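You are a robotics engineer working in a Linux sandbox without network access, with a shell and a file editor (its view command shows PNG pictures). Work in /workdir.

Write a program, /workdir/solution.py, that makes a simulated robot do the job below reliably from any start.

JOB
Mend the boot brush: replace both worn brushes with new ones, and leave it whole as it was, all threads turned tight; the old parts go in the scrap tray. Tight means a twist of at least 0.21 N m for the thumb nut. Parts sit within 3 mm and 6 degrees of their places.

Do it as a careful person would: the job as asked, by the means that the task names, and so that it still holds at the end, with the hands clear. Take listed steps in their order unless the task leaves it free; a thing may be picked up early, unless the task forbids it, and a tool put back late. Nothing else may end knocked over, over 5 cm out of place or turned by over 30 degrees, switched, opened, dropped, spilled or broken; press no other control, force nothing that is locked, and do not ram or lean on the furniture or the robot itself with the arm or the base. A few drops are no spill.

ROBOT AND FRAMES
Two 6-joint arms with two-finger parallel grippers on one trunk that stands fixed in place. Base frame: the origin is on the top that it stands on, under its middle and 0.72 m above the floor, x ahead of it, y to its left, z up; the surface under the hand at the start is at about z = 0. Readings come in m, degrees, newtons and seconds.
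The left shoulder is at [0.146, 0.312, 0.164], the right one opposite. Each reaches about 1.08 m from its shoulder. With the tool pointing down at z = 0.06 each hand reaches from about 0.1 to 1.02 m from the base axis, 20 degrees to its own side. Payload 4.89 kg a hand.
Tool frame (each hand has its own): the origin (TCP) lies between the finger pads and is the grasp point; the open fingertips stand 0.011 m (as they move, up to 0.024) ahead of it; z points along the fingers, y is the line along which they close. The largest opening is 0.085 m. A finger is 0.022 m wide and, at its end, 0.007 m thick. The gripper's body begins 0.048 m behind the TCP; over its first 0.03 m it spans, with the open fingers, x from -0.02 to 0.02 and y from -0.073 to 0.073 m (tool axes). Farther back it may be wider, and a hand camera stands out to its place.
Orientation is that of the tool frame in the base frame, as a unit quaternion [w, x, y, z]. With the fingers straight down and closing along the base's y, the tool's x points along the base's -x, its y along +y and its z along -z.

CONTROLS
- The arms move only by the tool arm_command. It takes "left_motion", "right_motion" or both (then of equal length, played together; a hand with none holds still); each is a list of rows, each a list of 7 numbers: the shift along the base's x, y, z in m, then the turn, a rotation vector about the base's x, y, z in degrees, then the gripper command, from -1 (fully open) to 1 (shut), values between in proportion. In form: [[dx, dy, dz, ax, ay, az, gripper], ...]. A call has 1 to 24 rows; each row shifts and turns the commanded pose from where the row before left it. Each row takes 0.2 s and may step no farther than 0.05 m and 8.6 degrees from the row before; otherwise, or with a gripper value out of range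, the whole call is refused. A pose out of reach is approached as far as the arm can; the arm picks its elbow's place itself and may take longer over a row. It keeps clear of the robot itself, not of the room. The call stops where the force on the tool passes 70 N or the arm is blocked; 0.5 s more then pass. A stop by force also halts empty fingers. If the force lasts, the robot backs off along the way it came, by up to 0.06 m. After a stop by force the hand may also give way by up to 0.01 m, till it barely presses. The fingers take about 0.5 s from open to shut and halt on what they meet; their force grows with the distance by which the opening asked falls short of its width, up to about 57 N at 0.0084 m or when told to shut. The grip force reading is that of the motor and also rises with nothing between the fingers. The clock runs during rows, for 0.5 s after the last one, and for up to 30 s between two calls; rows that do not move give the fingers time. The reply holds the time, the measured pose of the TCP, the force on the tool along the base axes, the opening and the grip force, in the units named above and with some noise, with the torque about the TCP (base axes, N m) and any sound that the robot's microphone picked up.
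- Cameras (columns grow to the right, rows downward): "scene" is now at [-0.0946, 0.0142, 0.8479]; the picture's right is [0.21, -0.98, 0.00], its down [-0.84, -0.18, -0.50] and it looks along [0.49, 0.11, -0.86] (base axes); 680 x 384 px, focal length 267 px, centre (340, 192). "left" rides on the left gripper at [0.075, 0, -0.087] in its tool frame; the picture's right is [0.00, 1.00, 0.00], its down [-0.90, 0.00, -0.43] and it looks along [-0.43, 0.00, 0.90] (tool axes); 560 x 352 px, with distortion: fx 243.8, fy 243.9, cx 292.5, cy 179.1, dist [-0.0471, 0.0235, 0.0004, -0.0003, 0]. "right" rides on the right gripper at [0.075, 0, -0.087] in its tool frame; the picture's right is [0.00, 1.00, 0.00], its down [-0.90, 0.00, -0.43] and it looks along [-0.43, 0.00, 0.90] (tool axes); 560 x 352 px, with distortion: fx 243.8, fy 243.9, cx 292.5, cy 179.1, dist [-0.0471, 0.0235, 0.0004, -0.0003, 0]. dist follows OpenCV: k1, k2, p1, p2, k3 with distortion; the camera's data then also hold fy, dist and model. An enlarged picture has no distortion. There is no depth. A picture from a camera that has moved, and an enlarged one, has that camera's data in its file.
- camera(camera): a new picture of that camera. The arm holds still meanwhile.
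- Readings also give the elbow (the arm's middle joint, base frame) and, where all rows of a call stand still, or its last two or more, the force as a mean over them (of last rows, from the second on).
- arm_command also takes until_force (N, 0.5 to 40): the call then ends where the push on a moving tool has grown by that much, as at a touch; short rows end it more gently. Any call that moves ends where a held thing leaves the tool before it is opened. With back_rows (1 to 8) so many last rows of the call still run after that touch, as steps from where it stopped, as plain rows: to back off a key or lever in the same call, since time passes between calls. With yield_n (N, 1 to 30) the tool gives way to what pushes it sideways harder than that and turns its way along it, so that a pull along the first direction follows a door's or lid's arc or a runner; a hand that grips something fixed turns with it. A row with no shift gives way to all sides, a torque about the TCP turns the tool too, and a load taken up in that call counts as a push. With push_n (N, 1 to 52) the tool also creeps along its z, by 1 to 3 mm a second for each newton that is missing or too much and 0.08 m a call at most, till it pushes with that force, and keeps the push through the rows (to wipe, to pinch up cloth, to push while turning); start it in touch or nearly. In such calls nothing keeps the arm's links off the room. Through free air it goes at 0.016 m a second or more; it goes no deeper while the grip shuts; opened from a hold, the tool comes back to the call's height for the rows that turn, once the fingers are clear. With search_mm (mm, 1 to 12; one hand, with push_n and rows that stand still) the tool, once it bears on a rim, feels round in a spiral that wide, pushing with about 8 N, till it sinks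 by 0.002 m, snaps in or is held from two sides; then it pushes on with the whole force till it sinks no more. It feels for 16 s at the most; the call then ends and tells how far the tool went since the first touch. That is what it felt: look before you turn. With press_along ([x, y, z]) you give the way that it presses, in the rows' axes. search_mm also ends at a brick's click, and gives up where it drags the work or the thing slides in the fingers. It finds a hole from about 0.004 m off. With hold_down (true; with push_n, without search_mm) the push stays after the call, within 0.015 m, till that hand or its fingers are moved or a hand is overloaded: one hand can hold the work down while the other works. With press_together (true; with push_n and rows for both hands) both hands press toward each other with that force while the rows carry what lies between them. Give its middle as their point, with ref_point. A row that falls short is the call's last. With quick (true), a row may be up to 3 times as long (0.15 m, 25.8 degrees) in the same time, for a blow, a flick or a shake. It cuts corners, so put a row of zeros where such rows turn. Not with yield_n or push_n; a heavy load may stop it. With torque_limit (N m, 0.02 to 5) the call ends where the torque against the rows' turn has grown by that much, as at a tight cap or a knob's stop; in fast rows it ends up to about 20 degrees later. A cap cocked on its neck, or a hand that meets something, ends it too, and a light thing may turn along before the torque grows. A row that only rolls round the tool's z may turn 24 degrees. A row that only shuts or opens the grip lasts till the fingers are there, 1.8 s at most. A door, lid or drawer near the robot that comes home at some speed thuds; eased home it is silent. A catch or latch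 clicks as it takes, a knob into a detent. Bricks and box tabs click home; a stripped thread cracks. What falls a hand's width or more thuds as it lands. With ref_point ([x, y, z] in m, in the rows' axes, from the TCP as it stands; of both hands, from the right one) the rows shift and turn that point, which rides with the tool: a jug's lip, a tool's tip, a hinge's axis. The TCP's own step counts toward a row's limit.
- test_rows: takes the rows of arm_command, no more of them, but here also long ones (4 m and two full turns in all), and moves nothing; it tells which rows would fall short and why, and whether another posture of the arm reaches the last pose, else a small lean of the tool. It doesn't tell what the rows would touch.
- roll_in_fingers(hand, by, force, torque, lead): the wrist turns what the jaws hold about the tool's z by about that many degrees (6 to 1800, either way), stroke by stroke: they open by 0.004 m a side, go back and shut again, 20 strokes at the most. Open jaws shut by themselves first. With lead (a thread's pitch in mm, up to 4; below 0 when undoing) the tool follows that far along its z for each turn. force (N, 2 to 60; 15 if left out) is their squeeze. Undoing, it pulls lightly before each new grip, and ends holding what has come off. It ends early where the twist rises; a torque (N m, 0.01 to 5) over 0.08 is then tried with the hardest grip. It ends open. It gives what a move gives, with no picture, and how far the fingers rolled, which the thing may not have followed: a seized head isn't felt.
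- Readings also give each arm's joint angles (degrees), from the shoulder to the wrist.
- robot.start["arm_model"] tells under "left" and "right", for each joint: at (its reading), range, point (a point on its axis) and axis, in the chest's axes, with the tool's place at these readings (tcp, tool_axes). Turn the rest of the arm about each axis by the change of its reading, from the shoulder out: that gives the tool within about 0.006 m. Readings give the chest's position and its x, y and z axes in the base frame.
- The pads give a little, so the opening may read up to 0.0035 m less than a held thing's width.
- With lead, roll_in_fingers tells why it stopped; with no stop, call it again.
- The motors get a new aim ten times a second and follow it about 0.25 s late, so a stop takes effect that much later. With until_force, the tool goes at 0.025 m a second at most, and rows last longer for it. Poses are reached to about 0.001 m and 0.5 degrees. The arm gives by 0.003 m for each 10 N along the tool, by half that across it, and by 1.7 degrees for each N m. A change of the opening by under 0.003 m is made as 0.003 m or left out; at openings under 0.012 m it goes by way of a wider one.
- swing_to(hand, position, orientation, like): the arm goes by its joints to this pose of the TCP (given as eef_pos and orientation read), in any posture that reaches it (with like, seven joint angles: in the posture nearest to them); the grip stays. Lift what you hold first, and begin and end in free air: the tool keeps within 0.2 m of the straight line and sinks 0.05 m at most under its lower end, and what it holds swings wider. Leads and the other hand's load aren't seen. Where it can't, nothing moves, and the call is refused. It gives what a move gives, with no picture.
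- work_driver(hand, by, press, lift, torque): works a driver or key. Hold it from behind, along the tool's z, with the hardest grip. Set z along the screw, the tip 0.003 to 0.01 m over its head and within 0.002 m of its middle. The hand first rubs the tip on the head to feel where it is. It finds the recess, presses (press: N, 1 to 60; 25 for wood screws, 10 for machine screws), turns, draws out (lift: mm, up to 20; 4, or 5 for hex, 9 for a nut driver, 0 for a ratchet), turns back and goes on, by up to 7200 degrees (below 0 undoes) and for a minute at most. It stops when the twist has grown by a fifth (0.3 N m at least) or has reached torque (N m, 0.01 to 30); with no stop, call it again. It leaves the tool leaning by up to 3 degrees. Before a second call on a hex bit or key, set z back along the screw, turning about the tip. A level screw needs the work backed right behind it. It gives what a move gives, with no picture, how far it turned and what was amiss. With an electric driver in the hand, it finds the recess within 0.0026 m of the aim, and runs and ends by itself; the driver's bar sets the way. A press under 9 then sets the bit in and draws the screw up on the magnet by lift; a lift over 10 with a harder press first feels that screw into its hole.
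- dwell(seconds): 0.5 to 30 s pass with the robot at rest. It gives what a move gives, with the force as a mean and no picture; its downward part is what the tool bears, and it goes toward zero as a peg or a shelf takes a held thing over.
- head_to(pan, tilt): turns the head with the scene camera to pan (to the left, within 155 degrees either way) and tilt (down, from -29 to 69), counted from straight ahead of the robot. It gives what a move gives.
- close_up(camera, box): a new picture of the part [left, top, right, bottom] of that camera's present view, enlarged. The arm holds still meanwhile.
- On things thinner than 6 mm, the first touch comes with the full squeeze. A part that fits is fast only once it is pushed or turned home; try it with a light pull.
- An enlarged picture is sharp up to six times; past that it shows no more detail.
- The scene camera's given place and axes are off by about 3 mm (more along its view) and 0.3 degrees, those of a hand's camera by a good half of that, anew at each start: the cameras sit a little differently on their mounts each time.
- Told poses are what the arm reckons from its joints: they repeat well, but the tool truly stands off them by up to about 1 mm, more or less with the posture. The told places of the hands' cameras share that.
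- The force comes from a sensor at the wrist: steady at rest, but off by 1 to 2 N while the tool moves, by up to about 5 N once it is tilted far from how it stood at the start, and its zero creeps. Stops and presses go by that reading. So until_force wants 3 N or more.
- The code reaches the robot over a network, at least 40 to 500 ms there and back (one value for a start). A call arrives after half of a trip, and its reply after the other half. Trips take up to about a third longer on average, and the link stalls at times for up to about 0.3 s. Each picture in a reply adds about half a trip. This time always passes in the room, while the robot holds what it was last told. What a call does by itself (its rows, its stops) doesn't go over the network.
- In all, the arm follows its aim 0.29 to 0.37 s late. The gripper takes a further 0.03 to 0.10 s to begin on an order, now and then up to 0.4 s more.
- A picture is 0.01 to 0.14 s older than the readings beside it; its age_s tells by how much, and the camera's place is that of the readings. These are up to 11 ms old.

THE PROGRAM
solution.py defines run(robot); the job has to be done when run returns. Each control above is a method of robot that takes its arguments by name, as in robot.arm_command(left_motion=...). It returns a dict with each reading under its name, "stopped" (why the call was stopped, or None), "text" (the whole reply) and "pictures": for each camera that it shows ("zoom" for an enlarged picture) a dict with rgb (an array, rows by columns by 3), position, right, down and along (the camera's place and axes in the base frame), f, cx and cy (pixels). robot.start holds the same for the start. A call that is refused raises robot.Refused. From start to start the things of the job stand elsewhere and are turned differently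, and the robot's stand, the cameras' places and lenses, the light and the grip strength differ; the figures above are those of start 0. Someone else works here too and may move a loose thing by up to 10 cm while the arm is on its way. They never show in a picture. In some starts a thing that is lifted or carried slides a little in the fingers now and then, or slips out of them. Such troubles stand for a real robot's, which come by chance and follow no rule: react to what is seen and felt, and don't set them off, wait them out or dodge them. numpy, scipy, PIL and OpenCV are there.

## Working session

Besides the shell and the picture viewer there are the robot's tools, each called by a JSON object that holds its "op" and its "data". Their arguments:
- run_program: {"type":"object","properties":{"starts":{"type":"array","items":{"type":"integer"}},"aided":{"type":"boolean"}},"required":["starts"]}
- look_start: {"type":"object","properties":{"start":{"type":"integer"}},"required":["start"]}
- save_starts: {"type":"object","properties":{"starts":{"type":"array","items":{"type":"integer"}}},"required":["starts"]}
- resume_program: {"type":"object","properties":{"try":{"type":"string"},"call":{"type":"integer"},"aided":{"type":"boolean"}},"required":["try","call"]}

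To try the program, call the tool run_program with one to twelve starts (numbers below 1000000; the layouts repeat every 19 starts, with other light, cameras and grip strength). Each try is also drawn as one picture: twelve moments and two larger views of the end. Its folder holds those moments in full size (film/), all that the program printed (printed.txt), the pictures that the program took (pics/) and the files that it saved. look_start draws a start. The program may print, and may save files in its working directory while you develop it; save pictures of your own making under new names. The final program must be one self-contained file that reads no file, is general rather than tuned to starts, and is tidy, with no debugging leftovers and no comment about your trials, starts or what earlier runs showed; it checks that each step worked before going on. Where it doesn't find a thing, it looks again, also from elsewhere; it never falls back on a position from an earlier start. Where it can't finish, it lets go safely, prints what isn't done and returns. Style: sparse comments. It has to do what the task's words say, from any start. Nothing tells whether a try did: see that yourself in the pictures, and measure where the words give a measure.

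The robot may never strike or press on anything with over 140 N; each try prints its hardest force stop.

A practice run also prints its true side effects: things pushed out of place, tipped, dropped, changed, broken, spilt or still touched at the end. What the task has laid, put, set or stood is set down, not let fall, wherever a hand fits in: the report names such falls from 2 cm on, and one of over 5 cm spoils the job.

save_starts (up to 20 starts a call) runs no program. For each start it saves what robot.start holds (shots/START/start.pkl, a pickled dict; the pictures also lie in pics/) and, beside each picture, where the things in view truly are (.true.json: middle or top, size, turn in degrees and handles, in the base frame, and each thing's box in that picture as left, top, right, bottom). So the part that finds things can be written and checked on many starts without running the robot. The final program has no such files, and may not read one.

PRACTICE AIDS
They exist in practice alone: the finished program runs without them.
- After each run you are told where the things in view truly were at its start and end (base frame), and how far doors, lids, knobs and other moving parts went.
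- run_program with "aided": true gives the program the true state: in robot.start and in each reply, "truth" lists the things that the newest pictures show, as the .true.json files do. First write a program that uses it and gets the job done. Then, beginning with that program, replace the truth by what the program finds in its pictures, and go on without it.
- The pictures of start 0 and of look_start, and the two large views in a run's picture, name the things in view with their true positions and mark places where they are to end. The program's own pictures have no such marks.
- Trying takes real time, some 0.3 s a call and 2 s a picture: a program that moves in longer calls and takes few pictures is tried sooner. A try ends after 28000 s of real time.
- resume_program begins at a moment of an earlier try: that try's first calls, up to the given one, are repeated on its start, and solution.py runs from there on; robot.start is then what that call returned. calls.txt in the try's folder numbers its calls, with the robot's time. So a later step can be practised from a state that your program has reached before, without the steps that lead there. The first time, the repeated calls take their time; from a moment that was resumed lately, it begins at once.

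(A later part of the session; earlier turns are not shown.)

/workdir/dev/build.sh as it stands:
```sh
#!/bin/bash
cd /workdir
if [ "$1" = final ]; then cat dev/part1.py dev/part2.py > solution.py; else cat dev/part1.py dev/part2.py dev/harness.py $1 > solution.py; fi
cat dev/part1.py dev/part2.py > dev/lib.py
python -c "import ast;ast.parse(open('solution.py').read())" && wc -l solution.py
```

```bash
cd /workdir && sed -n 1,430p dev/part2.py
```

```text
# ---------------------------------------------------------------- the arm

DOWN = pose(pitch=180)
WIDEST, SHUT = 0.085, 0.0
WRIST_RANGE = 168


class Trouble(Exception):
    """A step has gone wrong."""


@lru_cache
def hand_hulls(opening):
    """The fingers, their links and the palm, in the tool's axes."""
    half = opening / 2 / MM
    tip = np.interp(opening, [0.014, 0.03, 0.045, 0.06, 0.085], [24.6, 23.8, 21.8, 19, 11])
    pad = [(half, tip + 1), (half + 9, tip + 1), (half + 16, tip - 40), (half, tip - 40)]
    link = [(half - 1, tip - 36), (half + 17, tip - 36), (half + 31, tip - 44), (half / 2 + 48, -60), (0.7 * half, -60)]
    hulls = [[[x, side * y, z] for x in (-12, 12) for y, z in outline] for side in (-1, 1) for outline in (pad, link)]
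    return [np.array(hull) * MM for hull in hulls + [list(product((-20, 20), (-45, 45), (-54, -75)))]]


@lru_cache
def hand_points(opening):
    camera, wrist = product((50, 95), (-25, 25), (-70, -110)), product((-45, 45), (-45, 45), (-90, -300))
    hulls = hand_hulls(opening) + [np.array(list(corners)) * MM for corners in (camera, wrist)]
    between = [a + (b - a) * share for hull in hulls for a, b in combinations(hull, 2) for share in (1 / 3, 2 / 3)]
    return np.concatenate(hulls + [between])


def rows_of(track):
    return [[*(b - a)[:3, 3], *turn_between(a, b)] for a, b in zip(track, track[1:])]


class Arm:
    """The left arm. Its aim is the commanded pose, from which the rows of a call count."""

    def __init__(self, robot):
        self.robot, self.state = robot, dict(robot.start)
        self.aim, self.asked = self.pose, WIDEST
        model = robot.start["arm_model"]["left"]
        points = np.array(model["point"])
        self.foot = (points[0] + robot.start["chest position"])[:2]
        self.offset = (points[0] - points[5]) @ model["axis"][1]
        self.length = (model["tcp"] - points[5]) @ -np.array(model["axis"][6])

    @property
    def pose(self):
        return placed(self.state["left_eef_pos"], Rotation.from_quat(np.roll(self.state["left_orientation"], -1)))

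    @property
    def opening(self):
        return self.state["left_opening"]

    @property
    def wrist(self):
        return self.state["left_joint angles"][-1]

    def swivel(self, position, axis):
        """The first joint's angle, and the wrist's distance from that joint."""
        dx, dy = (position - self.length * axis)[:2] - self.foot
        radius = np.hypot(dx, dy)
        return -np.degrees(np.arctan2(dy, dx) + np.arcsin(min(1, self.offset / radius))), radius

    def split(self, where):
        """A tool pose as its position, its lean from straight down, and the wrist's angle."""
        position, axis = where[:3, 3], where[:3, 2]
        lean = np.cross([0, 0, -1], axis)
        lean *= np.arctan2(norm(lean), -axis[2]) / (norm(lean) + 1e-12)
        yaw = yaw_of(placed(position, Rotation.from_rotvec(-lean)) @ where)
        return np.r_[position, lean, (yaw + self.swivel(position, axis)[0] + 180) % 360 - 180]

    def join(self, values):
        position, lean = values[:3], Rotation.from_rotvec(values[3:6])
        yaw = values[6] - self.swivel(position, lean.apply([0, 0, -1]))[0]
        return placed(position, lean) @ pose(yaw=yaw) @ DOWN

    def reaches(self, where):
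        """A steep lean goes only to the right, where the forearm stays high."""
        x, y, z = where[:3, 2]
        leans_well = z < -0.7 or (z < -0.45 and y > 0 and abs(x) < 0.2)
        in_range = 0.17 < self.swivel(where[:3, 3], where[:3, 2])[1] < 0.95 and abs(self.split(where)[6]) < WRIST_RANGE
        return leans_well and in_range and (is_level(where) or self.tested(where))

    def tested(self, where):
        track = [self.join(values) for values in np.linspace(self.split(self.aim), self.split(where), 9)]
        return "fall short" not in self.robot.test_rows(left_motion=self.with_grip(rows_of(track)))["text"]

    def track(self, start, goal, step):
        """Poses from start to goal, a row apart, turning the way that the wrist can."""
        count = 1
        while True:
            track = [self.join(values) for values in np.linspace(self.split(start), self.split(goal), count + 1)]
            excess = np.max([np.divide(gap(a, b), (step, 8)) for a, b in zip(track, track[1:])])
            if excess <= 1:
                return track
            count = int(np.ceil(count * excess))

    def with_grip(self, rows):
        return [[*map(float, row), 1 - 2 * self.asked / WIDEST] for row in rows]

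    def play(self, rows, **guard):
        """Runs the rows and tells whether they ran to their end."""
        rows = self.with_grip(rows)
        for first in range(0, len(rows), 24):
            self.state.update(self.robot.arm_command(left_motion=rows[first:first + 24], **guard))
            if self.state["stopped"] or "out of reach" in self.state["text"]:
                self.aim = self.pose
                return False
        return True

    def slide(self, goal, step, **guard):
        track = self.track(self.aim, goal, step)
        self.aim = goal
        return self.play(rows_of(track), **guard)

    def go(self, goal):
        if not self.slide(goal, 0.04) or gap(self.pose, goal)[0] > 0.01:
            self.aim = self.pose
            raise Trouble("a move was cut short")
        self.aim = self.join(0.8 * self.split(goal) + 0.2 * self.split(self.pose))

    def feel(self, goal, force, step=0.004):
        """Moves until a touch; gives the distance that was left."""
        start, way = self.aim, (goal - self.aim)[:3, 3]
        if self.slide(goal, step, until_force=force):
            return 0.0
        left = (goal - self.pose)[:3, 3] @ way / norm(way)
        self.aim = self.join(self.split(goal) + (self.split(start) - self.split(goal)) * left / norm(way))
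        return left

    def settle(self):
        self.state.update(self.robot.dwell(seconds=0.5))

    def grip(self, opening):
        self.asked = opening
        self.play([np.zeros(6)])

    def nudge(self, rise):
        self.aim = raised(self.aim, rise)
        self.play([[0, 0, rise, 0, 0, 0], np.zeros(6), np.zeros(6)])

    def roll(self, degrees, opening, rise=0.0, rate=23.5, **guard):
        """Sets the fingers, rises or sinks, and turns about the tool's axis, anticlockwise from above."""
        self.asked, count = opening, int(np.ceil(abs(degrees) / rate))
        turns = [[0, 0, 0, *(self.pose[:3, 2] * -degrees / count)] for _ in range(count)]
        self.aim = raised(self.aim, rise) @ pose(yaw=-degrees)
        return self.play([np.zeros(6), [0, 0, rise, 0, 0, 0]] + turns, **guard)

    def park_other(self):
        """Takes the right hand up and out to its own side."""
        start, spot = np.array(self.state["right_eef_pos"]), np.array([0.14, -0.9, 0.5])
        for shift in ((spot - start) * [0, 0, 1], (spot - start) * [1, 1, 0]):
            count = int(norm(shift) / 0.04) + 1
            for first in range(0, count, 24):
                self.robot.arm_command(right_motion=[[*map(float, shift / count), 0, 0, 0, -1]] * min(24, count - first))


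# ---------------------------------------------------------------- the things

@dataclass
class Kind:
    shape: Shape
    sure: float  # the least value of a fit that counts as a find
    twins: tuple = ()  # turns that leave the part looking the same
    grasps: tuple = ()  # cost, width between the jaws, and the tool's pose in the part's axes
    rests: tuple = ()  # the ways in which it can lie, the right one first
    tilts: tuple = ()  # ways to set it down that bring it nearer to the right one

    @property
    def half_height(self):
        return self.rests[0][2, 3]


def grasp(point, yaw, rise, lean=0):
    return pose(point, pitch=lean, yaw=yaw) @ pose([0, 0, rise]) @ DOWN


NUT_WIDTH = 0.0285


def nut_kind():
    twins, flat = [pose(yaw=yaw) for yaw in range(0, 360, 30)], pose(yaw=15)
    grasps = [(cost, NUT_WIDTH, twin @ grasp([0, 0, 0], 15, rise, lean)) for twin in twins
              for cost, rise, lean in ((0, 0.019, 0), (10, 0.0185, 90), (12, 0.0185, -90), (20, 0.021, 150), (45, 0.022, 180))]
    on_edge = pose([0, 0, 0.0145], pitch=90) @ flat
    rests = [pose([0, 0, 0.008]), pose([0, 0, 0.008], pitch=180), on_edge]
    return Kind(NUT, 0.75, twins, grasps, rests, [pose([0, 0, 0.0135], pitch=50) @ flat, on_edge])


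def brush_kind(shape):
    twins, places = [pose(), pose(pitch=180)], (0, -0.02, 0.02, -0.04, 0.04)
    grasps = [(abs(x) * 50, 0.056, twin @ grasp([x, 0, 0], yaw, 0.013)) for twin in twins for yaw in (0, 180) for x in places]
    grasps += [(15 + abs(x) * 50, width, pose(roll=roll) @ grasp([x, 0, 0], yaw, 0.028))
               for roll, width in ((90, 0.034), (-90, 0.028)) for yaw in (0, 180) for x in places]
    rests = [pose([0, 0, 0.017]), pose([0, 0, 0.028], roll=90), pose([0, 0, 0.028], roll=-90)]
    return Kind(shape, 0.8, twins, grasps, rests, [pose([0, 0, 0.029], roll=roll) for roll in (32, -32)])


def clamp_kind():
    grasps = [(cost + 2 * (yaw == 0), 0.028, grasp([x, y, 0], yaw, 0.018))
              for cost, x in ((0, 0.023), (15, -0.01), (15, 0.06), (20, -0.04), (25, -0.07)) for y in (-0.096, 0.096) for yaw in (0, 180)]
    grasps += [(20, 0.014, grasp([0.092, y, 0], yaw, 0.018)) for y in (0, -0.04, 0.04) for yaw in (-90, 90)]
    return Kind(CLAMP, 0.8, [pose()], grasps, [pose([0, 0, 0.006])])


NUT_KIND, CLAMP_KIND, NEW_KIND, WORN_KIND = nut_kind(), clamp_kind(), brush_kind(NEW_BRUSH), brush_kind(WORN_BRUSH)

MAT_TOP, THREAD = 0.009, 1.25 * MM
BRUSH_SEATS = [pose([0, -0.082, 0.065]), pose([0, 0.082, 0.065], yaw=180)]
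CLAMP_SEAT = pose([0, 0, 0.088])
NUT_SEATS = [pose(np.r_[stud, 102] * MM) for stud in STUDS]


def berth_shape():
    """The room left to whatever stands behind the mat."""
    shape = Shape(1)
    for distance, height in ((150, 25), (190, 110), (230, 280)):
        shape.prism(rectangle(distance, 500, -470, 470), 0, height, edges=False)
    return shape


BERTH = berth_shape()


class Thing:
    def __init__(self, name, kind, seat=None, mounted=False):
        self.name, self.kind, self.shape = name, kind, kind.shape
        self.seat, self.mounted = seat, mounted
        self.pose = None

    def hulls(self):
        return list(carried(self.pose, self.shape.corners()))


# ---------------------------------------------------------------- the job

HOVER = 0.045
TOUCHING, BEARING = 0.1, 0.38  # peaks of the twist on a nut, N m
PRELOAD_TURN = 13  # degrees past bearing; each adds about 0.02 N m


class Job:
    def __init__(self, robot):
        self.robot, self.arm = robot, Arm(robot)
        self.lens = robot.start["pictures"]["left"]
        self.eye, self.drift, self.mount = inv(self.arm.pose) @ told_pose(self.lens), pose(), pose()
        self.mat, self.frame = Thing("mat", Kind(BOARD, 0.7)), Thing("frame", Kind(FRAME, 0.6))
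        self.tray = Thing("scrap tray", Kind(TRAY, 0.75))
        self.nuts = [Thing("thumb nut", NUT_KIND, seat, True) for seat in NUT_SEATS]
        self.clamp = Thing("clamp", CLAMP_KIND, CLAMP_SEAT, True)
        self.worn = [Thing("worn brush", WORN_KIND, seat, True) for seat in BRUSH_SEATS]
        self.new = [Thing("new brush", NEW_KIND, seat) for seat in BRUSH_SEATS]
        self.parts = [self.clamp] + self.worn + self.new + self.nuts
        self.load, self.hold = None, None
        self.left_to_do = []

    # ---- looking

    def view(self, centre=None, span=None, hidden=()):
        """A picture by the hand's camera; with a centre, enlarged to that span round it."""
        if centre is None:
            picture = self.robot.camera(camera="left")["pictures"]["left"]
        else:
            local, size = carried(inv(self.arm.pose @ self.eye), centre), np.array(self.lens["rgb"].shape[1::-1])
            half = np.clip(self.lens["f"] * span / 2 / abs(local[2]), 28, 150) * np.array([1.6, 1])
            middle = np.clip(self.lens["f"] * local[:2] / local[2] + [self.lens["cx"], self.lens["cy"]], half, size - half)
            picture = self.robot.close_up(camera="left", box=[*map(int, np.r_[middle - half, middle + half])])["pictures"]["zoom"]
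        hand = [carried(self.arm.pose, hull) for hull in hand_hulls(round(self.arm.opening, 3))]
        where = inv(self.drift) @ told_pose(picture) @ self.mount
        return View(picture, where, hand + [hull for thing in hidden for hull in thing.hulls()])

    def view_of(self, part, where, span=0.06):
        return self.view(where[:3, 3], span) if part.kind is NUT_KIND else self.view()

    def stand_over(self, x, y, z):
        """Brings the camera to this place, looking down."""
        tool = pose(pitch=15) @ DOWN
        self.travel(pose(np.clip([x, y, z], [0.3, -0.24, 0.28], [0.46, 0.7, 0.5]) - (tool @ self.eye)[:3, 3]) @ tool)
        if self.arm.asked < WIDEST:
            self.arm.grip(WIDEST)

    def look_down(self, x, y, z):
        self.stand_over(x, y, z)
        return self.view()

    def notice(self, thing, views, guess, limits, seeds=2000, **options):
        """Takes over the thing's pose from the views if it shows there."""
        fit = Fit(thing.shape, views, guess, limits, seeds, **options)
        if fit.value >= thing.kind.sure:
            thing.pose = fit.pose
        return fit.value >= thing.kind.sure

    def observe(self, part):
        views = [self.view_of(part, part.pose)]
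        if part.kind is NUT_KIND:
            return self.notice(part, views, part.pose, [15, 15, 9, 1, 1, 15] if is_level(part.pose) else [15, 15, 1, 10, 10, 15])
        if part.mounted:
            return self.notice(part, views, part.pose, [20, 20, 8, 6, 6, 15])
        return self.notice(part, views, part.pose, [100, 100, 6, 6, 6, 25], 20000, clearance=partial(self.clearance, skip=part))

    def assembly(self):
        shape = Shape(8).add(FRAME, pose())
        for part in [self.clamp] + self.worn + self.new:
            if part.mounted:
                shape.add(part.shape, part.seat)
        return shape.exposed()

    def move_frame(self, where):
        for part in self.parts:
            if part.mounted:
                part.pose = where @ (part.seat if self.frame.pose is None else inv(self.frame.pose) @ part.pose)
        self.frame.pose = where

    def find_frame(self, views):
        known = self.frame.pose is not None
        guess, limits = (self.frame.pose, [120, 120, 0, 0, 0, 45]) if known else (self.mat.pose, [150, 450, 0, 0, 0, 180])
        fit = Fit(self.assembly(), views, guess, limits, 30000)
        unmoved = known and np.less(gap(fit.pose, self.frame.pose), (0.006, 2)).all()
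        if not unmoved and fit.value >= self.frame.kind.sure:
            self.move_frame(fit.pose)
        return unmoved or fit.value >= self.frame.kind.sure

    def find_tray(self, views):
        rims = [carried(self.mat.pose, np.c_[rectangle(x - 8, x + 8, -470, 470), np.zeros(4)]) for x in (-138, 138)]
        views = [view.without(rims + self.frame.hulls()) for view in views]
        return self.notice(self.tray, views, self.mat.pose, [150, 500, 0, 0, 0, 90], 30000)

    def find_new_brushes(self, views):
        hidden = self.frame.hulls()
        for brush in self.new:
            guess = raised(self.mat.pose, brush.kind.half_height)
            if not self.notice(brush, [view.without(hidden) for view in views], guess, [180, 600, 5, 6, 6, 180], 45000):
                return False
            hidden += brush.hulls()
        return True

    def survey(self):
        for x, y, z in ((0.36, 0.14, 0.5), (0.41, 0.2, 0.47), (0.33, 0.08, 0.43)):
            views = [self.look_down(x, y + side, z) for side in (0.26, -0.26)]
            if self.mat.pose is None:
                self.notice(self.mat, views, pose([0.37, 0.1, MAT_TOP]), [150, 250, 0, 0, 0, 30], 10000)
            if self.mat.pose is not None and self.find_frame(views) and self.find_tray(views):
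                if self.new[1].pose is not None or self.find_new_brushes(views):
                    return
        raise Trouble("the boot brush, the tray and the new brushes aren't all to be seen")

    def identify(self, part, views, middle, reach):
        """The best fit round a place, of all the ways in which the part can lie, on the mat or on other things."""
        guesses = [(pose([*middle[:2], MAT_TOP - 0.003]) @ rest, [*reach[:2], 7, 3, 3, 180]) for rest in part.kind.rests]
        guesses += [(pose(middle - rest[:3, 3]) @ rest, [*reach, 35, 35, 180]) for rest in part.kind.rests]
        clearance = partial(self.clearance, skip=part, also=[self.mat])
        fits = [Fit(part.shape, views, *guess, 20000, clearance=clearance) for guess in guesses]
        for fit in fits:
            fit.value -= 3 * max(0, 0.13 - fit.breadth)
        return max(fits, key=lambda fit: fit.value)

    def search(self, part):
        """Looks for a part from where it was ever farther along the mat, and at each likely place from closer by."""
        fits, (x, y, _) = [], self.mat.pose[:3, 3]
        for station in sorted(y + np.arange(-0.3, 0.51, 0.2), key=lambda station: abs(station - part.pose[1, 3])):
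            views = [self.look_down(x + 0.03 * side, station + 0.07 * side, 0.38) for side in (-1, 1)]
            rough = self.identify(part, views, np.array([x, station, 0.07]), (200, 170, 60))
            if rough.value > part.kind.sure - 0.25:
                views, (near_x, near_y, near_z) = [], rough.pose[:3, 3]
                for side in (-1, 1):
                    self.stand_over(near_x - 0.03 * side, max(near_y, -0.2) + 0.06 * side, near_z + 0.27)
                    views.append(self.view_of(part, rough.pose, 0.1))
                fits.append(self.identify(part, views, rough.pose[:3, 3], (25, 25, 25)))
                if fits[-1].value > part.kind.sure + 0.15:
                    break
        best = max(fits, key=lambda fit: fit.value, default=None)
        if best and best.value >= part.kind.sure:
            part.pose = best.pose
            part.mounted = any(np.less(gap(raised(seat, (part.pose - seat)[2, 3]), part.pose), (0.005, 16)).all()
                               for seat in self.seats(part))

    def locate(self, part):
        x, y, z = part.pose[:3, 3]
        self.stand_over(x, y, min(z, 0.11) + 0.27)
        if not self.observe(part):
            self.search(part)

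    def calibrate(self):
        nut, sights = self.nuts[0], []
        self.drift, self.mount = pose(), pose()
        for x, y, wrist in ((0.07, 0, 0), (0.03, 0.08, 0), (0.03, -0.08, 0), (0, 0, 0), (0, 0, 130), (0.07, 0, 160), (0, 0, -130)):
            over = self.arm.join(np.r_[raised(nut.pose, 0.05)[:3, 3], 0, 0, 0, wrist])
            tool = over @ pose([-x, y, 0])
            if self.arm.reaches(tool):
                self.travel(tool)
                self.arm.settle()
                view = self.view_of(nut, nut.pose)
                fit = Fit(NUT, [view], nut.pose, [12, 12, 8, 0, 0, 15])
                if fit.value >= nut.kind.sure:
                    sights.append((self.arm.pose, view, fit))
        if len(sights) < 5:
            raise Trouble("the first thumb nut doesn't show clearly")
        tools, views, fits = zip(*sights)
        self.drift = pose(camera_drift(tools, views, self.eye))
        self.mount = camera_mount(views, fits, MAT_TOP + nut.seat[2, 3])

    def sight_stud(self, tip, working):
        """Measures a stud's tip from beside the working pose, where the load doesn't hide it."""
        ring = tip + np.c_[polygon(9, 8), np.zeros(8)]
        looks, asides = 0, sorted(product((0, -0.025, -0.05), (0, 0.03, -0.03, 0.06, -0.06, 0.08, -0.08)), key=norm)
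        for turn, (x, y) in product((0, 30, -30, 60, -60), asides):
            turned = working @ pose(yaw=turn)
            tool = pose(tip + [0, 0, 0.15] - (turned @ pose([x, y, 0]) @ self.eye)[:3, 3]) @ turned
            into_load = inv(tool @ self.hold)
            hidden = self.load.shape.hides(carried(into_load, ring), carried(into_load, (tool @ self.eye)[:3, 3])).any()
            near = self.arm.reaches(tool) and abs(self.arm.split(tool)[6] - self.arm.split(working)[6]) < 90
            if looks < 3 and near and not hidden and self.room(tool) > 0.008:
                looks += 1
                self.travel(tool)
                fit = Fit(STUD, [self.view(tip, 0.035, [self.load])], pose(tip), [6, 6, 0, 0, 0, 0])
                if fit.edge > 0.45:
                    return fit.pose[:3, 3]
        return None

    def sight_studs(self, goal):
        """Corrects the frame's pose by the one or two studs that the load goes on nearest to the hand."""
        working = goal @ inv(self.hold)
        tips = [tip for tip in carried(self.frame.pose, np.c_[STUDS, [STUD_TOP] * 4] * MM)
                if self.load.shape.distance(carried(inv(goal), tip) * [1, 1, 0]) < 0]
        tips = sorted(tips, key=lambda tip: norm(tip - working[:3, 3]))[:2]
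        sightings = [(tip, self.sight_stud(tip, working)) for tip in tips]
        pairs = np.array([(tip, seen) for tip, seen in sightings if seen is not None])
```

```bash
cd /workdir && sed -n 430,860p dev/part2.py
```

```text
        pairs = np.array([(tip, seen) for tip, seen in sightings if seen is not None])
        if not len(pairs):
            raise Trouble("the studs aren't where they were")
        middle = pairs.mean(0)
        before, after = ((pairs - middle)[:, :, :2] @ [1, 1j]).T
        self.move_frame(pose(middle[1], yaw=np.angle(after @ before.conj(), deg=True)) @ pose(-middle[0]) @ self.frame.pose)

    def check_hold(self):
        """Sees how the load lies between the fingers."""
        self.follow()
        views = [self.view_of(self.load, self.load.pose)]
        seen = any(self.notice(self.load, views, self.load.pose, limits, seeds, pivot=self.arm.pose)
                   for limits, seeds in (([12, 1.5, 10, 2, 14, 2], 3000), ([30, 2, 20, 6, 45, 4], 15000)))
        self.hold = inv(self.arm.pose) @ self.load.pose
        return seen

    # ---- moving

    def clearance(self, points, skip=None, also=()):
        """From each point to the nearest thing."""
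        things = [thing for thing in [self.frame, self.tray, *self.parts, *also] if thing not in (skip, self.load)]
        gaps = [thing.shape.distance(carried(inv(thing.pose), points)) for thing in things if thing.pose is not None]
        return np.min(gaps + [np.ones(points.shape[:-1])], 0)

    def berth(self, points):
        return 1 if self.mat.pose is None else BERTH.distance(carried(inv(self.mat.pose), points)).min()

    def room(self, tool):
        """How far the hand and its load stay from all things, and from any that may have been moved."""
        points = hand_points(round(self.arm.opening, 3))
        points = carried(tool, np.r_[points, carried(self.hold, self.load.shape.points())] if self.load else points)
        return min(self.clearance(points).min(), self.berth(points), points[:, 2].min() - MAT_TOP - 0.032)

    def finger_room(self, part, where, tool, opening):
        """How far the open hand stays from other things at a part in that place, and from the berth."""
        points = np.concatenate([carried(tool @ pose([0, 0, -back]), hand_points(round(opening, 3))) for back in (0, 0.01)])
        ground = min(MAT_TOP, carried(where, part.shape.edges[:, 0])[:, 2].min())
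        return min(self.clearance(points, part).min(), points[:, 2].min() - ground + 0.004), self.berth(points)

    def follow(self):
        if self.load:
            self.load.pose = self.arm.pose @ self.hold
            if self.arm.opening < 0.008:
                part, self.load = self.load, None
                raise Trouble(f"the {part.name} slipped out of the fingers")

    def go(self, tool):
        try:
            self.arm.go(tool)
        finally:
            self.follow()

    def feel(self, tool, force, step=0.004):
        left = self.arm.feel(tool, force, step)
        self.follow()
        return left

    def travel(self, goal):
        """Up, across at the lowest clear height, and down."""
        ends = self.arm.aim, goal
        lowest = np.clip(0.25, *sorted(end[2, 3] for end in ends))
        for height in np.arange(lowest, max(lowest + MM, 0.4), 0.01):
            way = [raised(end, height - end[2, 3]) for end in ends]
            if all(self.room(tool) > 0.016 for tool in self.arm.track(*way, 0.02)):
                break
        for tool in way + [goal]:
            if np.greater(gap(self.arm.aim, tool), (0.002, 1)).any():
                self.go(tool)

    # ---- handling

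    def grasp_options(self, part, goals=(), wrist=0):
        """Tool pose, width and opening of each possible grasp; first those with most room that suit one of the goals."""
        options = []
        for cost, width, grip in part.kind.grasps:
            tool = part.pose @ grip
            if self.arm.reaches(tool):
                cost += abs(self.arm.split(tool)[6] - wrist) / 300 + 10 * abs(tool[2, 1]) + 20 * (not self.suited(goals, inv(grip)))
                for play in (0.007, 0.004):
                    room, berth = self.finger_room(part, part.pose, tool, width + 2 * play)
                    merit = (min(room, play) + play / 4 + min(berth, 0)) / MM - 80 * (room < 0)
                    if room > -0.003:
                        options.append((cost - merit, tool, width, width + 2 * play))
        return [option[1:] for option in sorted(options, key=lambda option: option[0])]

    def plan_grasp(self, part, goals, wrist):
        options = self.grasp_options(part, goals, wrist)
        if not options:
            raise Trouble(f"there is no room to take the {part.name}")
        return options[0]

    def suited(self, goals, hold):
        """The goals that the arm can bring a part to, held like this; those that need least turning first."""
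        tools = [(goal, goal @ inv(hold)) for goal in goals]
        costs = [(abs(self.arm.split(tool)[6] - self.arm.wrist), goal) for goal, tool in tools if self.arm.reaches(tool)]
        return [goal for _, goal in sorted(costs, key=lambda entry: entry[0])]

    def nearest(self, goals):
        goals = self.suited(goals, self.hold)
        if not goals:
            raise Trouble(f"the {self.load.name} can't be turned the right way")
        return goals[0]

    def approach(self, part, goals, wrist):
        """Hovers over the part until a last look shows it under the hand; gives the grasp and its width."""
        for _ in range(4):
            tool, _, opening = self.plan_grasp(part, goals, wrist)
            if abs(self.arm.asked - opening) > MM:
                self.arm.grip(opening)
            self.travel(tool @ pose([0, 0, -HOVER]))
            if not self.observe(part):
                break
            seen, width, needed = self.plan_grasp(part, goals, wrist)
            if needed == opening and np.less(gap(seen, tool), (0.01, 35)).all():
                return seen, width
        raise Trouble(f"the {part.name} isn't where it was")

    def take_hold(self, part, goals=(), wrist=None):
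        tool, width = self.approach(part, goals, self.arm.wrist if wrist is None else wrist)
        self.go(tool @ pose([0, 0, -0.035]))
        if self.feel(tool, 8) > 0.003 and self.feel(tool, 8) > 0.003:
            raise Trouble(f"the fingers met something on the way to the {part.name}")
        self.arm.grip(SHUT)
        if abs(self.arm.opening - width) > 0.003:
            raise Trouble(f"the fingers missed the {part.name}")

    def lift(self, part):
        """Raises the gripped part, clear of the studs if it is on them."""
        self.load, self.hold, start = part, inv(self.arm.pose) @ part.pose, self.arm.aim
        points = carried(inv(self.frame.pose) @ part.pose, part.shape.points())
        height = STUD_TOP * MM + 0.008 - points[:, 2].min() if FRAME.distance(points).min() < 0.005 else 0.0
        goal, was_mounted, part.mounted = raised(start, max(height, 0.015)), part.mounted, False
        if self.feel(goal, 9) > 0.003 and self.feel(goal, 6) > 0.003:
            self.feel(start, 12)
            self.release()
            part.mounted = was_mounted
            raise Trouble(f"the {part.name} is stuck")

    def fetch(self, part, goals):
        """Takes the part so that it can be brought to one of the goals, regripping it if need be."""
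        for _ in range(5):
            if self.load is not part:
                self.take_hold(part, goals)
                self.lift(part)
            if self.suited(goals, self.hold):
                return
            self.set_aside()
        raise Trouble(f"the {part.name} can't be turned the right way")

    def bring(self, goal, height, accuracy):
        """Brings the load to a height over its goal, by how it is seen to lie in the fingers."""
        self.travel(raised(goal, height + 0.02) @ inv(self.hold))
        for _ in range(4):
            seen = self.check_hold()
            misses = carried(raised(goal, height) - self.load.pose, self.load.shape.corners())
            if norm(misses[..., :2], axis=-1).max() < accuracy and abs(misses[..., 2]).max() < accuracy + MM:
                break
            self.go(raised(goal, height) @ inv(self.load.pose) @ self.arm.aim)
        return seen

    def release(self):
        self.load = None
        if self.arm.state["left_grip_force"] > 5:
            self.arm.grip(min(WIDEST, self.arm.opening + 0.01))
        self.go(self.arm.aim @ pose([0, 0, -HOVER]))

    def set_down(self, goal):
        part = self.load
        self.bring(goal, 0.03, 2.5 * MM)
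        bottom = raised(self.arm.aim, -0.035)
        if self.feel(bottom, 4, 0.003) > 0.009 and self.feel(bottom, 6, 0.002) > 0.012:
            self.go(raised(self.arm.aim, 0.03))
            raise Trouble(f"something lies where the {part.name} was to go")
        self.release()
        if not (is_level(goal) and self.observe(part)):
            self.search(part)

    def lying(self, part, rest, x=0.0, y=0.0, yaws=(0, 90, 180, 270)):
        return [self.mat.pose @ pose([x, y, 0], yaw=yaw) @ rest @ twin for yaw in yaws for twin in part.kind.twins]

    def free_spot(self):
        """A bare place on the mat for the load: nuts along its near edge, large parts along the far one."""
        part, points = self.load, self.load.shape.points()
        frame, tray = ((inv(self.mat.pose) @ thing.pose)[1, 3] for thing in (self.frame, self.tray))
        now = yaw_of(inv(self.mat.pose) @ part.pose)
        for rest in [part.kind.rests[0], *part.kind.tilts, *part.kind.rests[1:]]:
            flat, small = rest is part.kind.rests[0], part.kind is NUT_KIND
            wanted = (-0.11, tray) if flat and small else (0.11 * flat, (frame + tray) / 2)
            yaws = [yaw for yaw in (0, 90, 180, 270) if self.suited(self.lying(part, rest, *wanted, [yaw]), self.hold)]
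            spots = product(np.arange(-0.11, 0.111, 0.005), np.arange(-0.44, 0.441, 0.005), yaws[:1] if flat and small else yaws)
            for x, y, yaw in sorted(spots, key=lambda spot: 5 * abs(spot[0] - wanted[0]) + abs(spot[1] - wanted[1])
                                    + abs((spot[2] - now + 180) % 360 - 180) / 200):
                taken = carried(pose([x, y, 0], yaw=yaw) @ rest, points)
                on_mat = (abs(taken[:, :2]) < BOARD.boxes[0, 1, :2] - 0.008).all()
                if on_mat and self.clearance(carried(self.mat.pose, taken)).min() > (0.022 if small else 0.014):
                    for goal in self.suited(self.lying(part, rest, x, y, [yaw]), self.hold):
                        if min(self.finger_room(part, goal, goal @ inv(self.hold), self.arm.opening + 0.014)) > 0.003:
                            return goal
        raise Trouble(f"there is no free place for the {part.name}")

    def set_aside(self):
        self.set_down(self.free_spot())

    def seats(self, part):
        return [self.frame.pose @ part.seat @ twin for twin in part.kind.twins]

    def over_seat(self, part):
        return part.pose[2, 3] - (self.frame.pose @ part.seat)[2, 3]

    def seated(self, part):
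        return any(np.less(gap(part.pose, seat), (0.003, 4)).all() for seat in self.seats(part))

    def thread_on(self, part, short=0.0):
        """Lowers a part over its studs, to so far short of its seat."""
        self.fetch(part, self.seats(part))
        height = STUD_TOP * MM - part.seat[2, 3] + part.kind.half_height + 0.007
        for _ in range(3):
            self.sight_studs(self.nearest(self.seats(part)))
            if not self.bring(self.nearest(self.seats(part)), height, 0.7 * MM):
                raise Trouble(f"the {part.name} lies askew in the fingers")
            over = self.arm.aim
            bottom = raised(over, short - height - 0.003)
            entered = self.feel(raised(over, -0.0105), 5, 0.0012) < 0.002
            down = entered and any(self.feel(bottom, force, 0.002) < 0.005 for force in (5, 10))
            if down or self.feel(over, 16) > 0.003:
                part.mounted = True
                return self.release()
        raise Trouble(f"the {part.name} doesn't go on")

    def press_home(self, part):
        """Presses with the fingertips where a part hangs highest on its studs."""
        spots = carried(inv(part.pose) @ self.frame.pose, np.c_[STUDS * [0.5, 1], np.zeros(4)] * MM) * [1, 1, 0]
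        highest = max(carried(part.pose, spots[part.shape.distance(spots) < 0]), key=lambda spot: spot[2])
        over = self.arm.join(np.r_[highest + [0, 0, part.kind.half_height + 0.05], 0, 0, 0, self.arm.wrist])
        self.arm.grip(SHUT)
        self.travel(over)
        self.feel(raised(over, -0.055), 12)
        self.go(over)
        self.arm.grip(WIDEST)

    # ---- nuts

    def wind(self, wrist):
        """Opens and turns the hand towards a wrist angle, by whole flats of the nut."""
        self.arm.roll(30 * int((wrist - self.arm.wrist) / 30), NUT_WIDTH + 0.012)

    def unscrew(self, nut):
        self.take_hold(nut, wrist=-WRIST_RANGE)
        opening = SHUT
        for _ in range(14):
            turn = WRIST_RANGE - self.arm.wrist
            if not self.arm.roll(turn, opening, THREAD * turn / 360, torque_limit=1.5):
                raise Trouble("a thumb nut doesn't turn")
            nut.pose = raised(nut.pose, THREAD * turn / 360) @ pose(yaw=turn)
            if self.over_seat(nut) > 5 * THREAD:
                self.arm.grip(SHUT)
                before = self.arm.pose[2, 3]
                self.arm.nudge(0.003)
                if self.arm.pose[2, 3] - before > 0.002:
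                    nut.pose = raised(nut.pose, 0.003)
                    return self.lift(nut)
                self.arm.nudge(-0.003)
            self.wind(-WRIST_RANGE)
            opening = NUT_WIDTH - 0.0015
        raise Trouble("a thumb nut doesn't come free")

    def run_down(self, nut):
        """Turns a nut down to the clamp with a light grip, and eases it again till all four are on."""
        self.take_hold(nut, wrist=WRIST_RANGE)
        left = self.over_seat(nut)
        for _ in range(10):
            turn = -WRIST_RANGE - self.arm.wrist
            sink = np.clip(left + 0.5 * MM, 0, THREAD * -turn / 360)
            left -= sink
            if not self.arm.roll(turn, NUT_WIDTH - 0.0015, -sink, torque_limit=TOUCHING):
                self.arm.roll(min(30, WRIST_RANGE - self.arm.wrist), SHUT)
                break
            self.wind(WRIST_RANGE)
        self.release()
        nut.pose = raised(self.frame.pose @ nut.seat, 0.004)
        if not self.observe(nut) or self.over_seat(nut) > 2 * MM:
            nut.mounted = self.over_seat(nut) < 5 * THREAD
            raise Trouble("a thumb nut hasn't run down to the clamp")

    def snug_up(self, nut):
        self.take_hold(nut, wrist=60)
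        for _ in range(5):
            self.arm.roll(max(-66, -WRIST_RANGE - self.arm.wrist), SHUT, rate=3, torque_limit=BEARING)
            if "torque" in (self.arm.state["stopped"] or ""):
                return self.release()
            self.wind(90)
        raise Trouble("a thumb nut doesn't get tight")

    # ---- the steps

    def find_parts(self):
        self.survey()
        self.calibrate()

    def take_off(self, part):
        if part.mounted and part.kind is NUT_KIND:
            self.unscrew(part)
        self.fetch(part, self.lying(part, part.kind.rests[0]))
        self.set_aside()

    def slots(self, brush):
        """The poses in the half of the tray that is farther from the other worn brush."""
        other = next(worn for worn in self.worn if worn is not brush)
        halves = [self.tray.pose @ pose([0, y, 0.004 + brush.kind.half_height]) for y in (-0.037, 0.037)]
        slot = max(halves, key=lambda half: gap(half, other.pose)[0])
        return [slot @ pose(yaw=yaw) @ twin for yaw in (0, 180) for twin in brush.kind.twins]

    def in_tray(self, brush):
        points = carried(inv(self.tray.pose) @ brush.pose, brush.shape.points())
        return (abs(points).max(0) < [0.118, 0.093, 0.066]).all()

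    def scrap(self, brush):
        if self.in_tray(brush) and not self.grasp_options(brush):
            return
        self.fetch(brush, self.slots(brush))
        self.set_down(self.nearest(self.slots(brush)))
        x, y, _ = self.tray.pose[:3, 3]
        seen = self.find_tray([self.look_down(x, y + side, 0.38) for side in (0.02, 0.16)])
        if not seen or gap(brush.pose, self.slots(brush)[0])[0] > 0.014:
            raise Trouble("a worn brush doesn't lie in its place in the tray")

    def put_on(self, part):
        self.thread_on(part)
        seen = self.observe(part)
        for _ in range(2):
            if seen and self.over_seat(part) > 1.8 * MM:
                self.press_home(part)
                seen = self.observe(part)
        if not (seen and self.seated(part)):
            raise Trouble(f"the {part.name} doesn't lie on its seat")

    def screw_on(self, nut):
        if not nut.mounted:
            self.thread_on(nut, 6 * THREAD)
        self.run_down(nut)

    def tighten(self, nut):
        """Turns a nut till it bears hard, then on by a set angle, or as far as the hardest grip can."""
        self.snug_up(nut)
        left = PRELOAD_TURN
        for slack in (3, 9, 18, 27):
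            self.take_hold(nut, wrist=60)
            before = nut.pose
            self.arm.roll(-left - slack, SHUT, rate=3, torque_limit=1.2)
            self.release()
            if not self.observe(nut):
                raise Trouble("a thumb nut doesn't show clearly")
            left -= (yaw_of(inv(nut.pose) @ before) + 6) % 30 - 6
            if left < 2:
                return

    def look_over(self):
        self.survey()
        for brush in self.worn:
            self.locate(brush)
            if not self.in_tray(brush):
                self.scrap(brush)
        self.stand_over(0.38, 0.65, 0.45)

    def let_go(self):
        """Sets down what the hand holds, if need be right where it is, and draws the hand back."""
        if self.load:
            with suppress(Trouble):
                self.set_aside()
        if self.load:
            self.feel(raised(self.arm.aim, MAT_TOP - self.arm.aim[2, 3]), 5)
        if self.arm.aim[2, 3] < 0.2:
            self.release()

    def take_stock(self, parts):
        self.survey()
        for part in self.parts:
            if part in parts and not part.mounted:
                self.search(part)
            elif part in parts or not part.mounted:
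                self.locate(part)

    def attempt(self, step, *parts):
        for tries in range(1, 6):
            try:
                if tries > 1:
                    self.let_go()
                    self.take_stock(parts)
                return step(*parts)
            except (Trouble, self.robot.Refused) as trouble:
                if tries == 5:
                    raise
                print(f"Trying again: {trouble}.")

    def mend(self):
        crosswise = [self.nuts[k] for k in (0, 2, 1, 3)]
        plan = {
            "find the parts": [(self.arm.park_other,), (self.find_parts,)],
            "take off the thumb nuts": [(self.take_off, nut) for nut in self.nuts],
            "take off the clamp": [(self.take_off, self.clamp)],
            "scrap the worn brushes": [(self.scrap, brush) for brush in self.worn],
            "fit the new brushes": [(self.put_on, brush) for brush in self.new],
            "put the clamp back": [(self.put_on, self.clamp)],
            "screw on the thumb nuts": [(self.screw_on, nut) for nut in crosswise],
            "tighten the thumb nuts": [(self.tighten, nut) for nut in crosswise],
            "look the work over": [(self.look_over,)],
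        }
        self.left_to_do = list(plan)
        for title, steps in plan.items():
            for step in steps:
                self.attempt(*step)
            self.left_to_do.remove(title)


def run(robot):
    job = Job(robot)
    try:
        job.mend()
        print("The boot brush is mended.")
    except (Trouble, robot.Refused) as trouble:
        print(f"Giving up: {trouble}. Not done: {', '.join(job.left_to_do)}.")
        try:
            job.let_go()
        except (Trouble, robot.Refused) as trouble:
            print(f"The hand isn't clear: {trouble}.")
```

```bash
cd /workdir && dev/build.sh final && cp solution.py dev/final_021.py
```

```text
1326 solution.py
```

{"op": "run_program", "data": {"starts": [36,37,38,39]}}

```text
start 36: the program ran to its end; ended at 1697 s after 728 calls; force stops 0; side effects: none; picture: runs/021_start36/film.png
truly, at the start (base frame, m): boot brush frame middle [0.37, 0.21, 0.063], turned -90.0 degrees; new brush middle [0.326, 0.539, 0.026], turned 79.0 degrees; new brush middle [0.396, 0.403, 0.026], turned -65.0 degrees; clamp frame middle [0.377, 0.21, 0.097], turned -90.0 degrees; thumb nut middle [0.312, 0.306, 0.111], turned -90.0 degrees; thumb nut middle [0.428, 0.306, 0.111], turned -90.0 degrees; thumb nut middle [0.312, 0.114, 0.111], turned -90.0 degrees; thumb nut middle [0.428, 0.114, 0.111], turned -90.0 degrees; worn brush middle [0.37, 0.292, 0.074], turned -90.0 degrees; worn brush middle [0.37, 0.128, 0.074], turned 90.0 degrees; scrub scrap top [0.37, -0.27, 0.013], turned -90.0 degrees; boot brush leaflet middle [0.65, 0.095, 0.133], turned -90.0 degrees; repair work board middle [0.37, 0.095, 0.005], turned -90.0 degrees; scrap tray middle [0.37, -0.27, 0.022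], turned -90.0 degrees
truly, at the end (base frame, m): boot brush frame middle [0.369, 0.211, 0.063], turned -90.0 degrees; new brush middle [0.369, 0.129, 0.074], turned 90.0 degrees; new brush middle [0.369, 0.293, 0.074], turned -90.0 degrees; clamp frame middle [0.376, 0.21, 0.097], turned -90.0 degrees; thumb nut middle [0.311, 0.307, 0.111], turned -55.0 degrees; thumb nut middle [0.427, 0.307, 0.111], turned 156.0 degrees; thumb nut middle [0.311, 0.115, 0.111], turned 6.0 degrees; thumb nut middle [0.427, 0.115, 0.111], turned -27.0 degrees; worn brush middle [0.371, -0.233, 0.03], turned -91.0 degrees; worn brush middle [0.371, -0.308, 0.03], turned 90.0 degrees; scrub scrap top [0.37, -0.27, 0.013], turned -90.0 degrees; guest towel middle [0.518, 0.99, 0.143], its own corners [[0.304, 1.148, 0.143], [0.301, 0.847, 0.143], [0.724, 0.839, 0.143], [0.727, 1.139, 0.143]], 100% lying open
truly, parts that move: folding table key drawer slides from 0 (shut) to 456 (open) mm: 0 at the start, 0 to 0 on the way, 0 at the end
The boot brush is mended.

start 37: the program ran to its end; ended at 1482 s after 767 calls; force stops 0; side effects: none; picture: runs/021_start37/film.png
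truly, at the start (base frame, m): boot brush frame middle [0.37, 0.21, 0.063], turned -90.0 degrees; new brush middle [0.32, 0.553, 0.026], turned -50.0 degrees; new brush middle [0.37, 0.418, 0.026], turned -90.0 degrees; clamp frame middle [0.377, 0.21, 0.097], turned -90.0 degrees; thumb nut middle [0.312, 0.306, 0.111], turned -90.0 degrees; thumb nut middle [0.428, 0.306, 0.111], turned -90.0 degrees; thumb nut middle [0.312, 0.114, 0.111], turned -90.0 degrees; thumb nut middle [0.428, 0.114, 0.111], turned -90.0 degrees; worn brush middle [0.37, 0.292, 0.074], turned -90.0 degrees; worn brush middle [0.37, 0.128, 0.074], turned 90.0 degrees; scrub scrap top [0.37, -0.27, 0.013], turned -90.0 degrees; boot brush leaflet middle [0.65, 0.095, 0.133], turned -90.0 degrees; entrance door lever middle [0.767, -0.241, 0.36], turned to -0.0 degrees (shut 0.0, open 35.0); repair work board middle [0.37, 0.095, 0.005], turned -90.0 degrees; hall light switch middle [0.837, 0.73, 0.43], turned to 16.0 degrees (shut 0.0, open 16.0)
truly, at the end (base frame, m): boot brush frame middle [0.371, 0.211, 0.063], turned -90.0 degrees; new brush middle [0.371, 0.292, 0.074], turned -90.0 degrees; new brush middle [0.371, 0.129, 0.074], turned 90.0 degrees; clamp frame middle [0.377, 0.21, 0.097], turned -90.0 degrees; thumb nut middle [0.313, 0.307, 0.111], turned 153.0 degrees; thumb nut middle [0.429, 0.307, 0.111], turned -174.0 degrees; thumb nut middle [0.313, 0.115, 0.111], turned -23.0 degrees; thumb nut middle [0.429, 0.115, 0.111], turned -27.0 degrees; worn brush middle [0.373, -0.234, 0.03], turned -90.0 degrees; worn brush middle [0.372, -0.309, 0.03], turned 89.0 degrees; scrub scrap top [0.371, -0.271, 0.013], turned -90.0 degrees; guest towel middle [0.518, 0.99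, 0.143], its own corners [[0.304, 1.148, 0.143], [0.301, 0.847, 0.143], [0.724, 0.839, 0.143], [0.727, 1.139, 0.143]], 100% lying open; hall light switch middle [0.837, 0.73, 0.43], turned to 16.0 degrees (shut 0.0, open 16.0)
truly, parts that move: entrance door lever turns from 0 (shut) to 35 (open) degrees: -0 at the start, -0 to -0 on the way, -0 at the end; hall light switch turns from 0 (shut) to 16 (open) degrees: 16 at the start, 16 to 16 on the way, 16 at the end; folding table key drawer slides from 0 (shut) to 456 (open) mm: 0 at the start, 0 to 0 on the way, 0 at the end
Trying again: the clamp slipped out of the fingers.
The boot brush is mended.

start 38: the program ran to its end; ended at 1744 s after 773 calls; force stops 0; side effects: none; picture: runs/021_start38/film.png
truly, at the start (base frame, m): boot brush frame middle [0.37, 0.21, 0.063], turned -90.0 degrees; new brush middle [0.324, 0.549, 0.026], turned 46.0 degrees; new brush middle [0.37, 0.418, 0.026], turned -90.0 degrees; clamp frame middle [0.377, 0.21, 0.097], turned -90.0 degrees; thumb nut middle [0.312, 0.306, 0.111], turned -90.0 degrees; thumb nut middle [0.428, 0.306, 0.111], turned -90.0 degrees; thumb nut middle [0.312, 0.114, 0.111], turned -90.0 degrees; thumb nut middle [0.428, 0.114, 0.111], turned -90.0 degrees; worn brush middle [0.37, 0.292, 0.074], turned -90.0 degrees; worn brush middle [0.37, 0.128, 0.074], turned 90.0 degrees; scrub scrap top [0.37, -0.27, 0.013], turned -90.0 degrees; repair work board middle [0.37, 0.095, 0.005], turned -90.0 degrees; boot brush leaflet middle [0.652, 0.071, 0.133], turned -90.0 degrees
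truly, at the end (base frame, m): boot brush frame middle [0.369, 0.211, 0.063], turned -90.0 degrees; new brush middle [0.368, 0.292, 0.074], turned -90.0 degrees; new brush middle [0.369, 0.128, 0.074], turned 90.0 degrees; clamp frame middle [0.376, 0.211, 0.097], turned -90.0 degrees; thumb nut middle [0.31, 0.306, 0.111], turned 153.0 degrees; thumb nut middle [0.426, 0.307, 0.111], turned 126.0 degrees; thumb nut middle [0.311, 0.114, 0.111], turned -25.0 degrees; thumb nut middle [0.427, 0.115, 0.111], turned -26.0 degrees; worn brush middle [0.37, -0.232, 0.03], turned -90.0 degrees; worn brush middle [0.369, -0.308, 0.03], turned 90.0 degrees; scrub scrap top [0.37, -0.27, 0.013], turned -90.0 degrees; guest towel middle [0.518, 0.99, 0.143], its own corners [[0.304, 1.148, 0.143], [0.301, 0.847, 0.143], [0.724, 0.839, 0.143], [0.727, 1.139, 0.143]], 100% lying open
truly, parts that move: folding table key drawer slides from 0 (shut) to 456 (open) mm: 0 at the start, 0 to 0 on the way, 0 at the end
Trying again: the clamp doesn't lie on its seat.
The boot brush is mended.

start 39: the program ran to its end; ended at 1636 s after 734 calls; force stops 0; side effects: none; picture: runs/021_start39/film.png
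truly, at the start (base frame, m): boot brush frame middle [0.37, 0.21, 0.063], turned -90.0 degrees; new brush middle [0.285, 0.553, 0.026], turned -180.0 degrees; new brush middle [0.37, 0.418, 0.026], turned -90.0 degrees; clamp frame middle [0.377, 0.21, 0.097], turned -90.0 degrees; thumb nut middle [0.312, 0.306, 0.111], turned -90.0 degrees; thumb nut middle [0.428, 0.306, 0.111], turned -90.0 degrees; thumb nut middle [0.312, 0.114, 0.111], turned -90.0 degrees; thumb nut middle [0.428, 0.114, 0.111], turned -90.0 degrees; worn brush middle [0.37, 0.292, 0.074], turned -90.0 degrees; worn brush middle [0.37, 0.128, 0.074], turned 90.0 degrees; scrub scrap top [0.37, -0.27, 0.013], turned -90.0 degrees; boot brush leaflet middle [0.653, 0.1, 0.133], turned -90.0 degrees; entrance door lever middle [0.767, -0.241, 0.36], turned to -0.0 degrees (shut 0.0, open 35.0); repair work board middle [0.37, 0.095, 0.005], turned -90.0 degrees; scrap tray middle [0.37, -0.27, 0.022], turned -90.0 degrees
truly, at the end (base frame, m): boot brush frame middle [0.368, 0.21, 0.063], turned -90.0 degrees; new brush middle [0.368, 0.292, 0.074], turned -90.0 degrees; new brush middle [0.369, 0.128, 0.074], turned 90.0 degrees; clamp frame middle [0.376, 0.209, 0.097], turned -90.0 degrees; thumb nut middle [0.31, 0.306, 0.111], turned -175.0 degrees; thumb nut middle [0.426, 0.306, 0.111], turned 7.0 degrees; thumb nut middle [0.31, 0.114, 0.111], turned 6.0 degrees; thumb nut middle [0.426, 0.114, 0.111], turned -28.0 degrees; worn brush middle [0.371, -0.234, 0.03], turned -90.0 degrees; worn brush middle [0.368, -0.309, 0.03], turned 90.0 degrees; scrub scrap top [0.37, -0.27, 0.013], turned -90.0 degrees
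truly, parts that move: entrance door lever turns from 0 (shut) to 35 (open) degrees: -0 at the start, -0 to -0 on the way, -0 at the end; folding table key drawer slides from 0 (shut) to 456 (open) mm: 0 at the start, 0 to 0 on the way, 0 at the end
The boot brush is mended.
```

```bash
cd /workdir && ls runs/021_start36 && for s in 36 37 38 39; do echo == $s; cat runs/021_start$s/printed.txt; done; cmp solution.py dev/final_021.py && echo same
```

```text
calls.txt
film
film.png
pics
printed.txt
solution.py
== 36
The boot brush is mended.
== 37
Trying again: the clamp slipped out of the fingers.
The boot brush is mended.
== 38
Trying again: the clamp doesn't lie on its seat.
The boot brush is mended.
== 39
The boot brush is mended.
same
```

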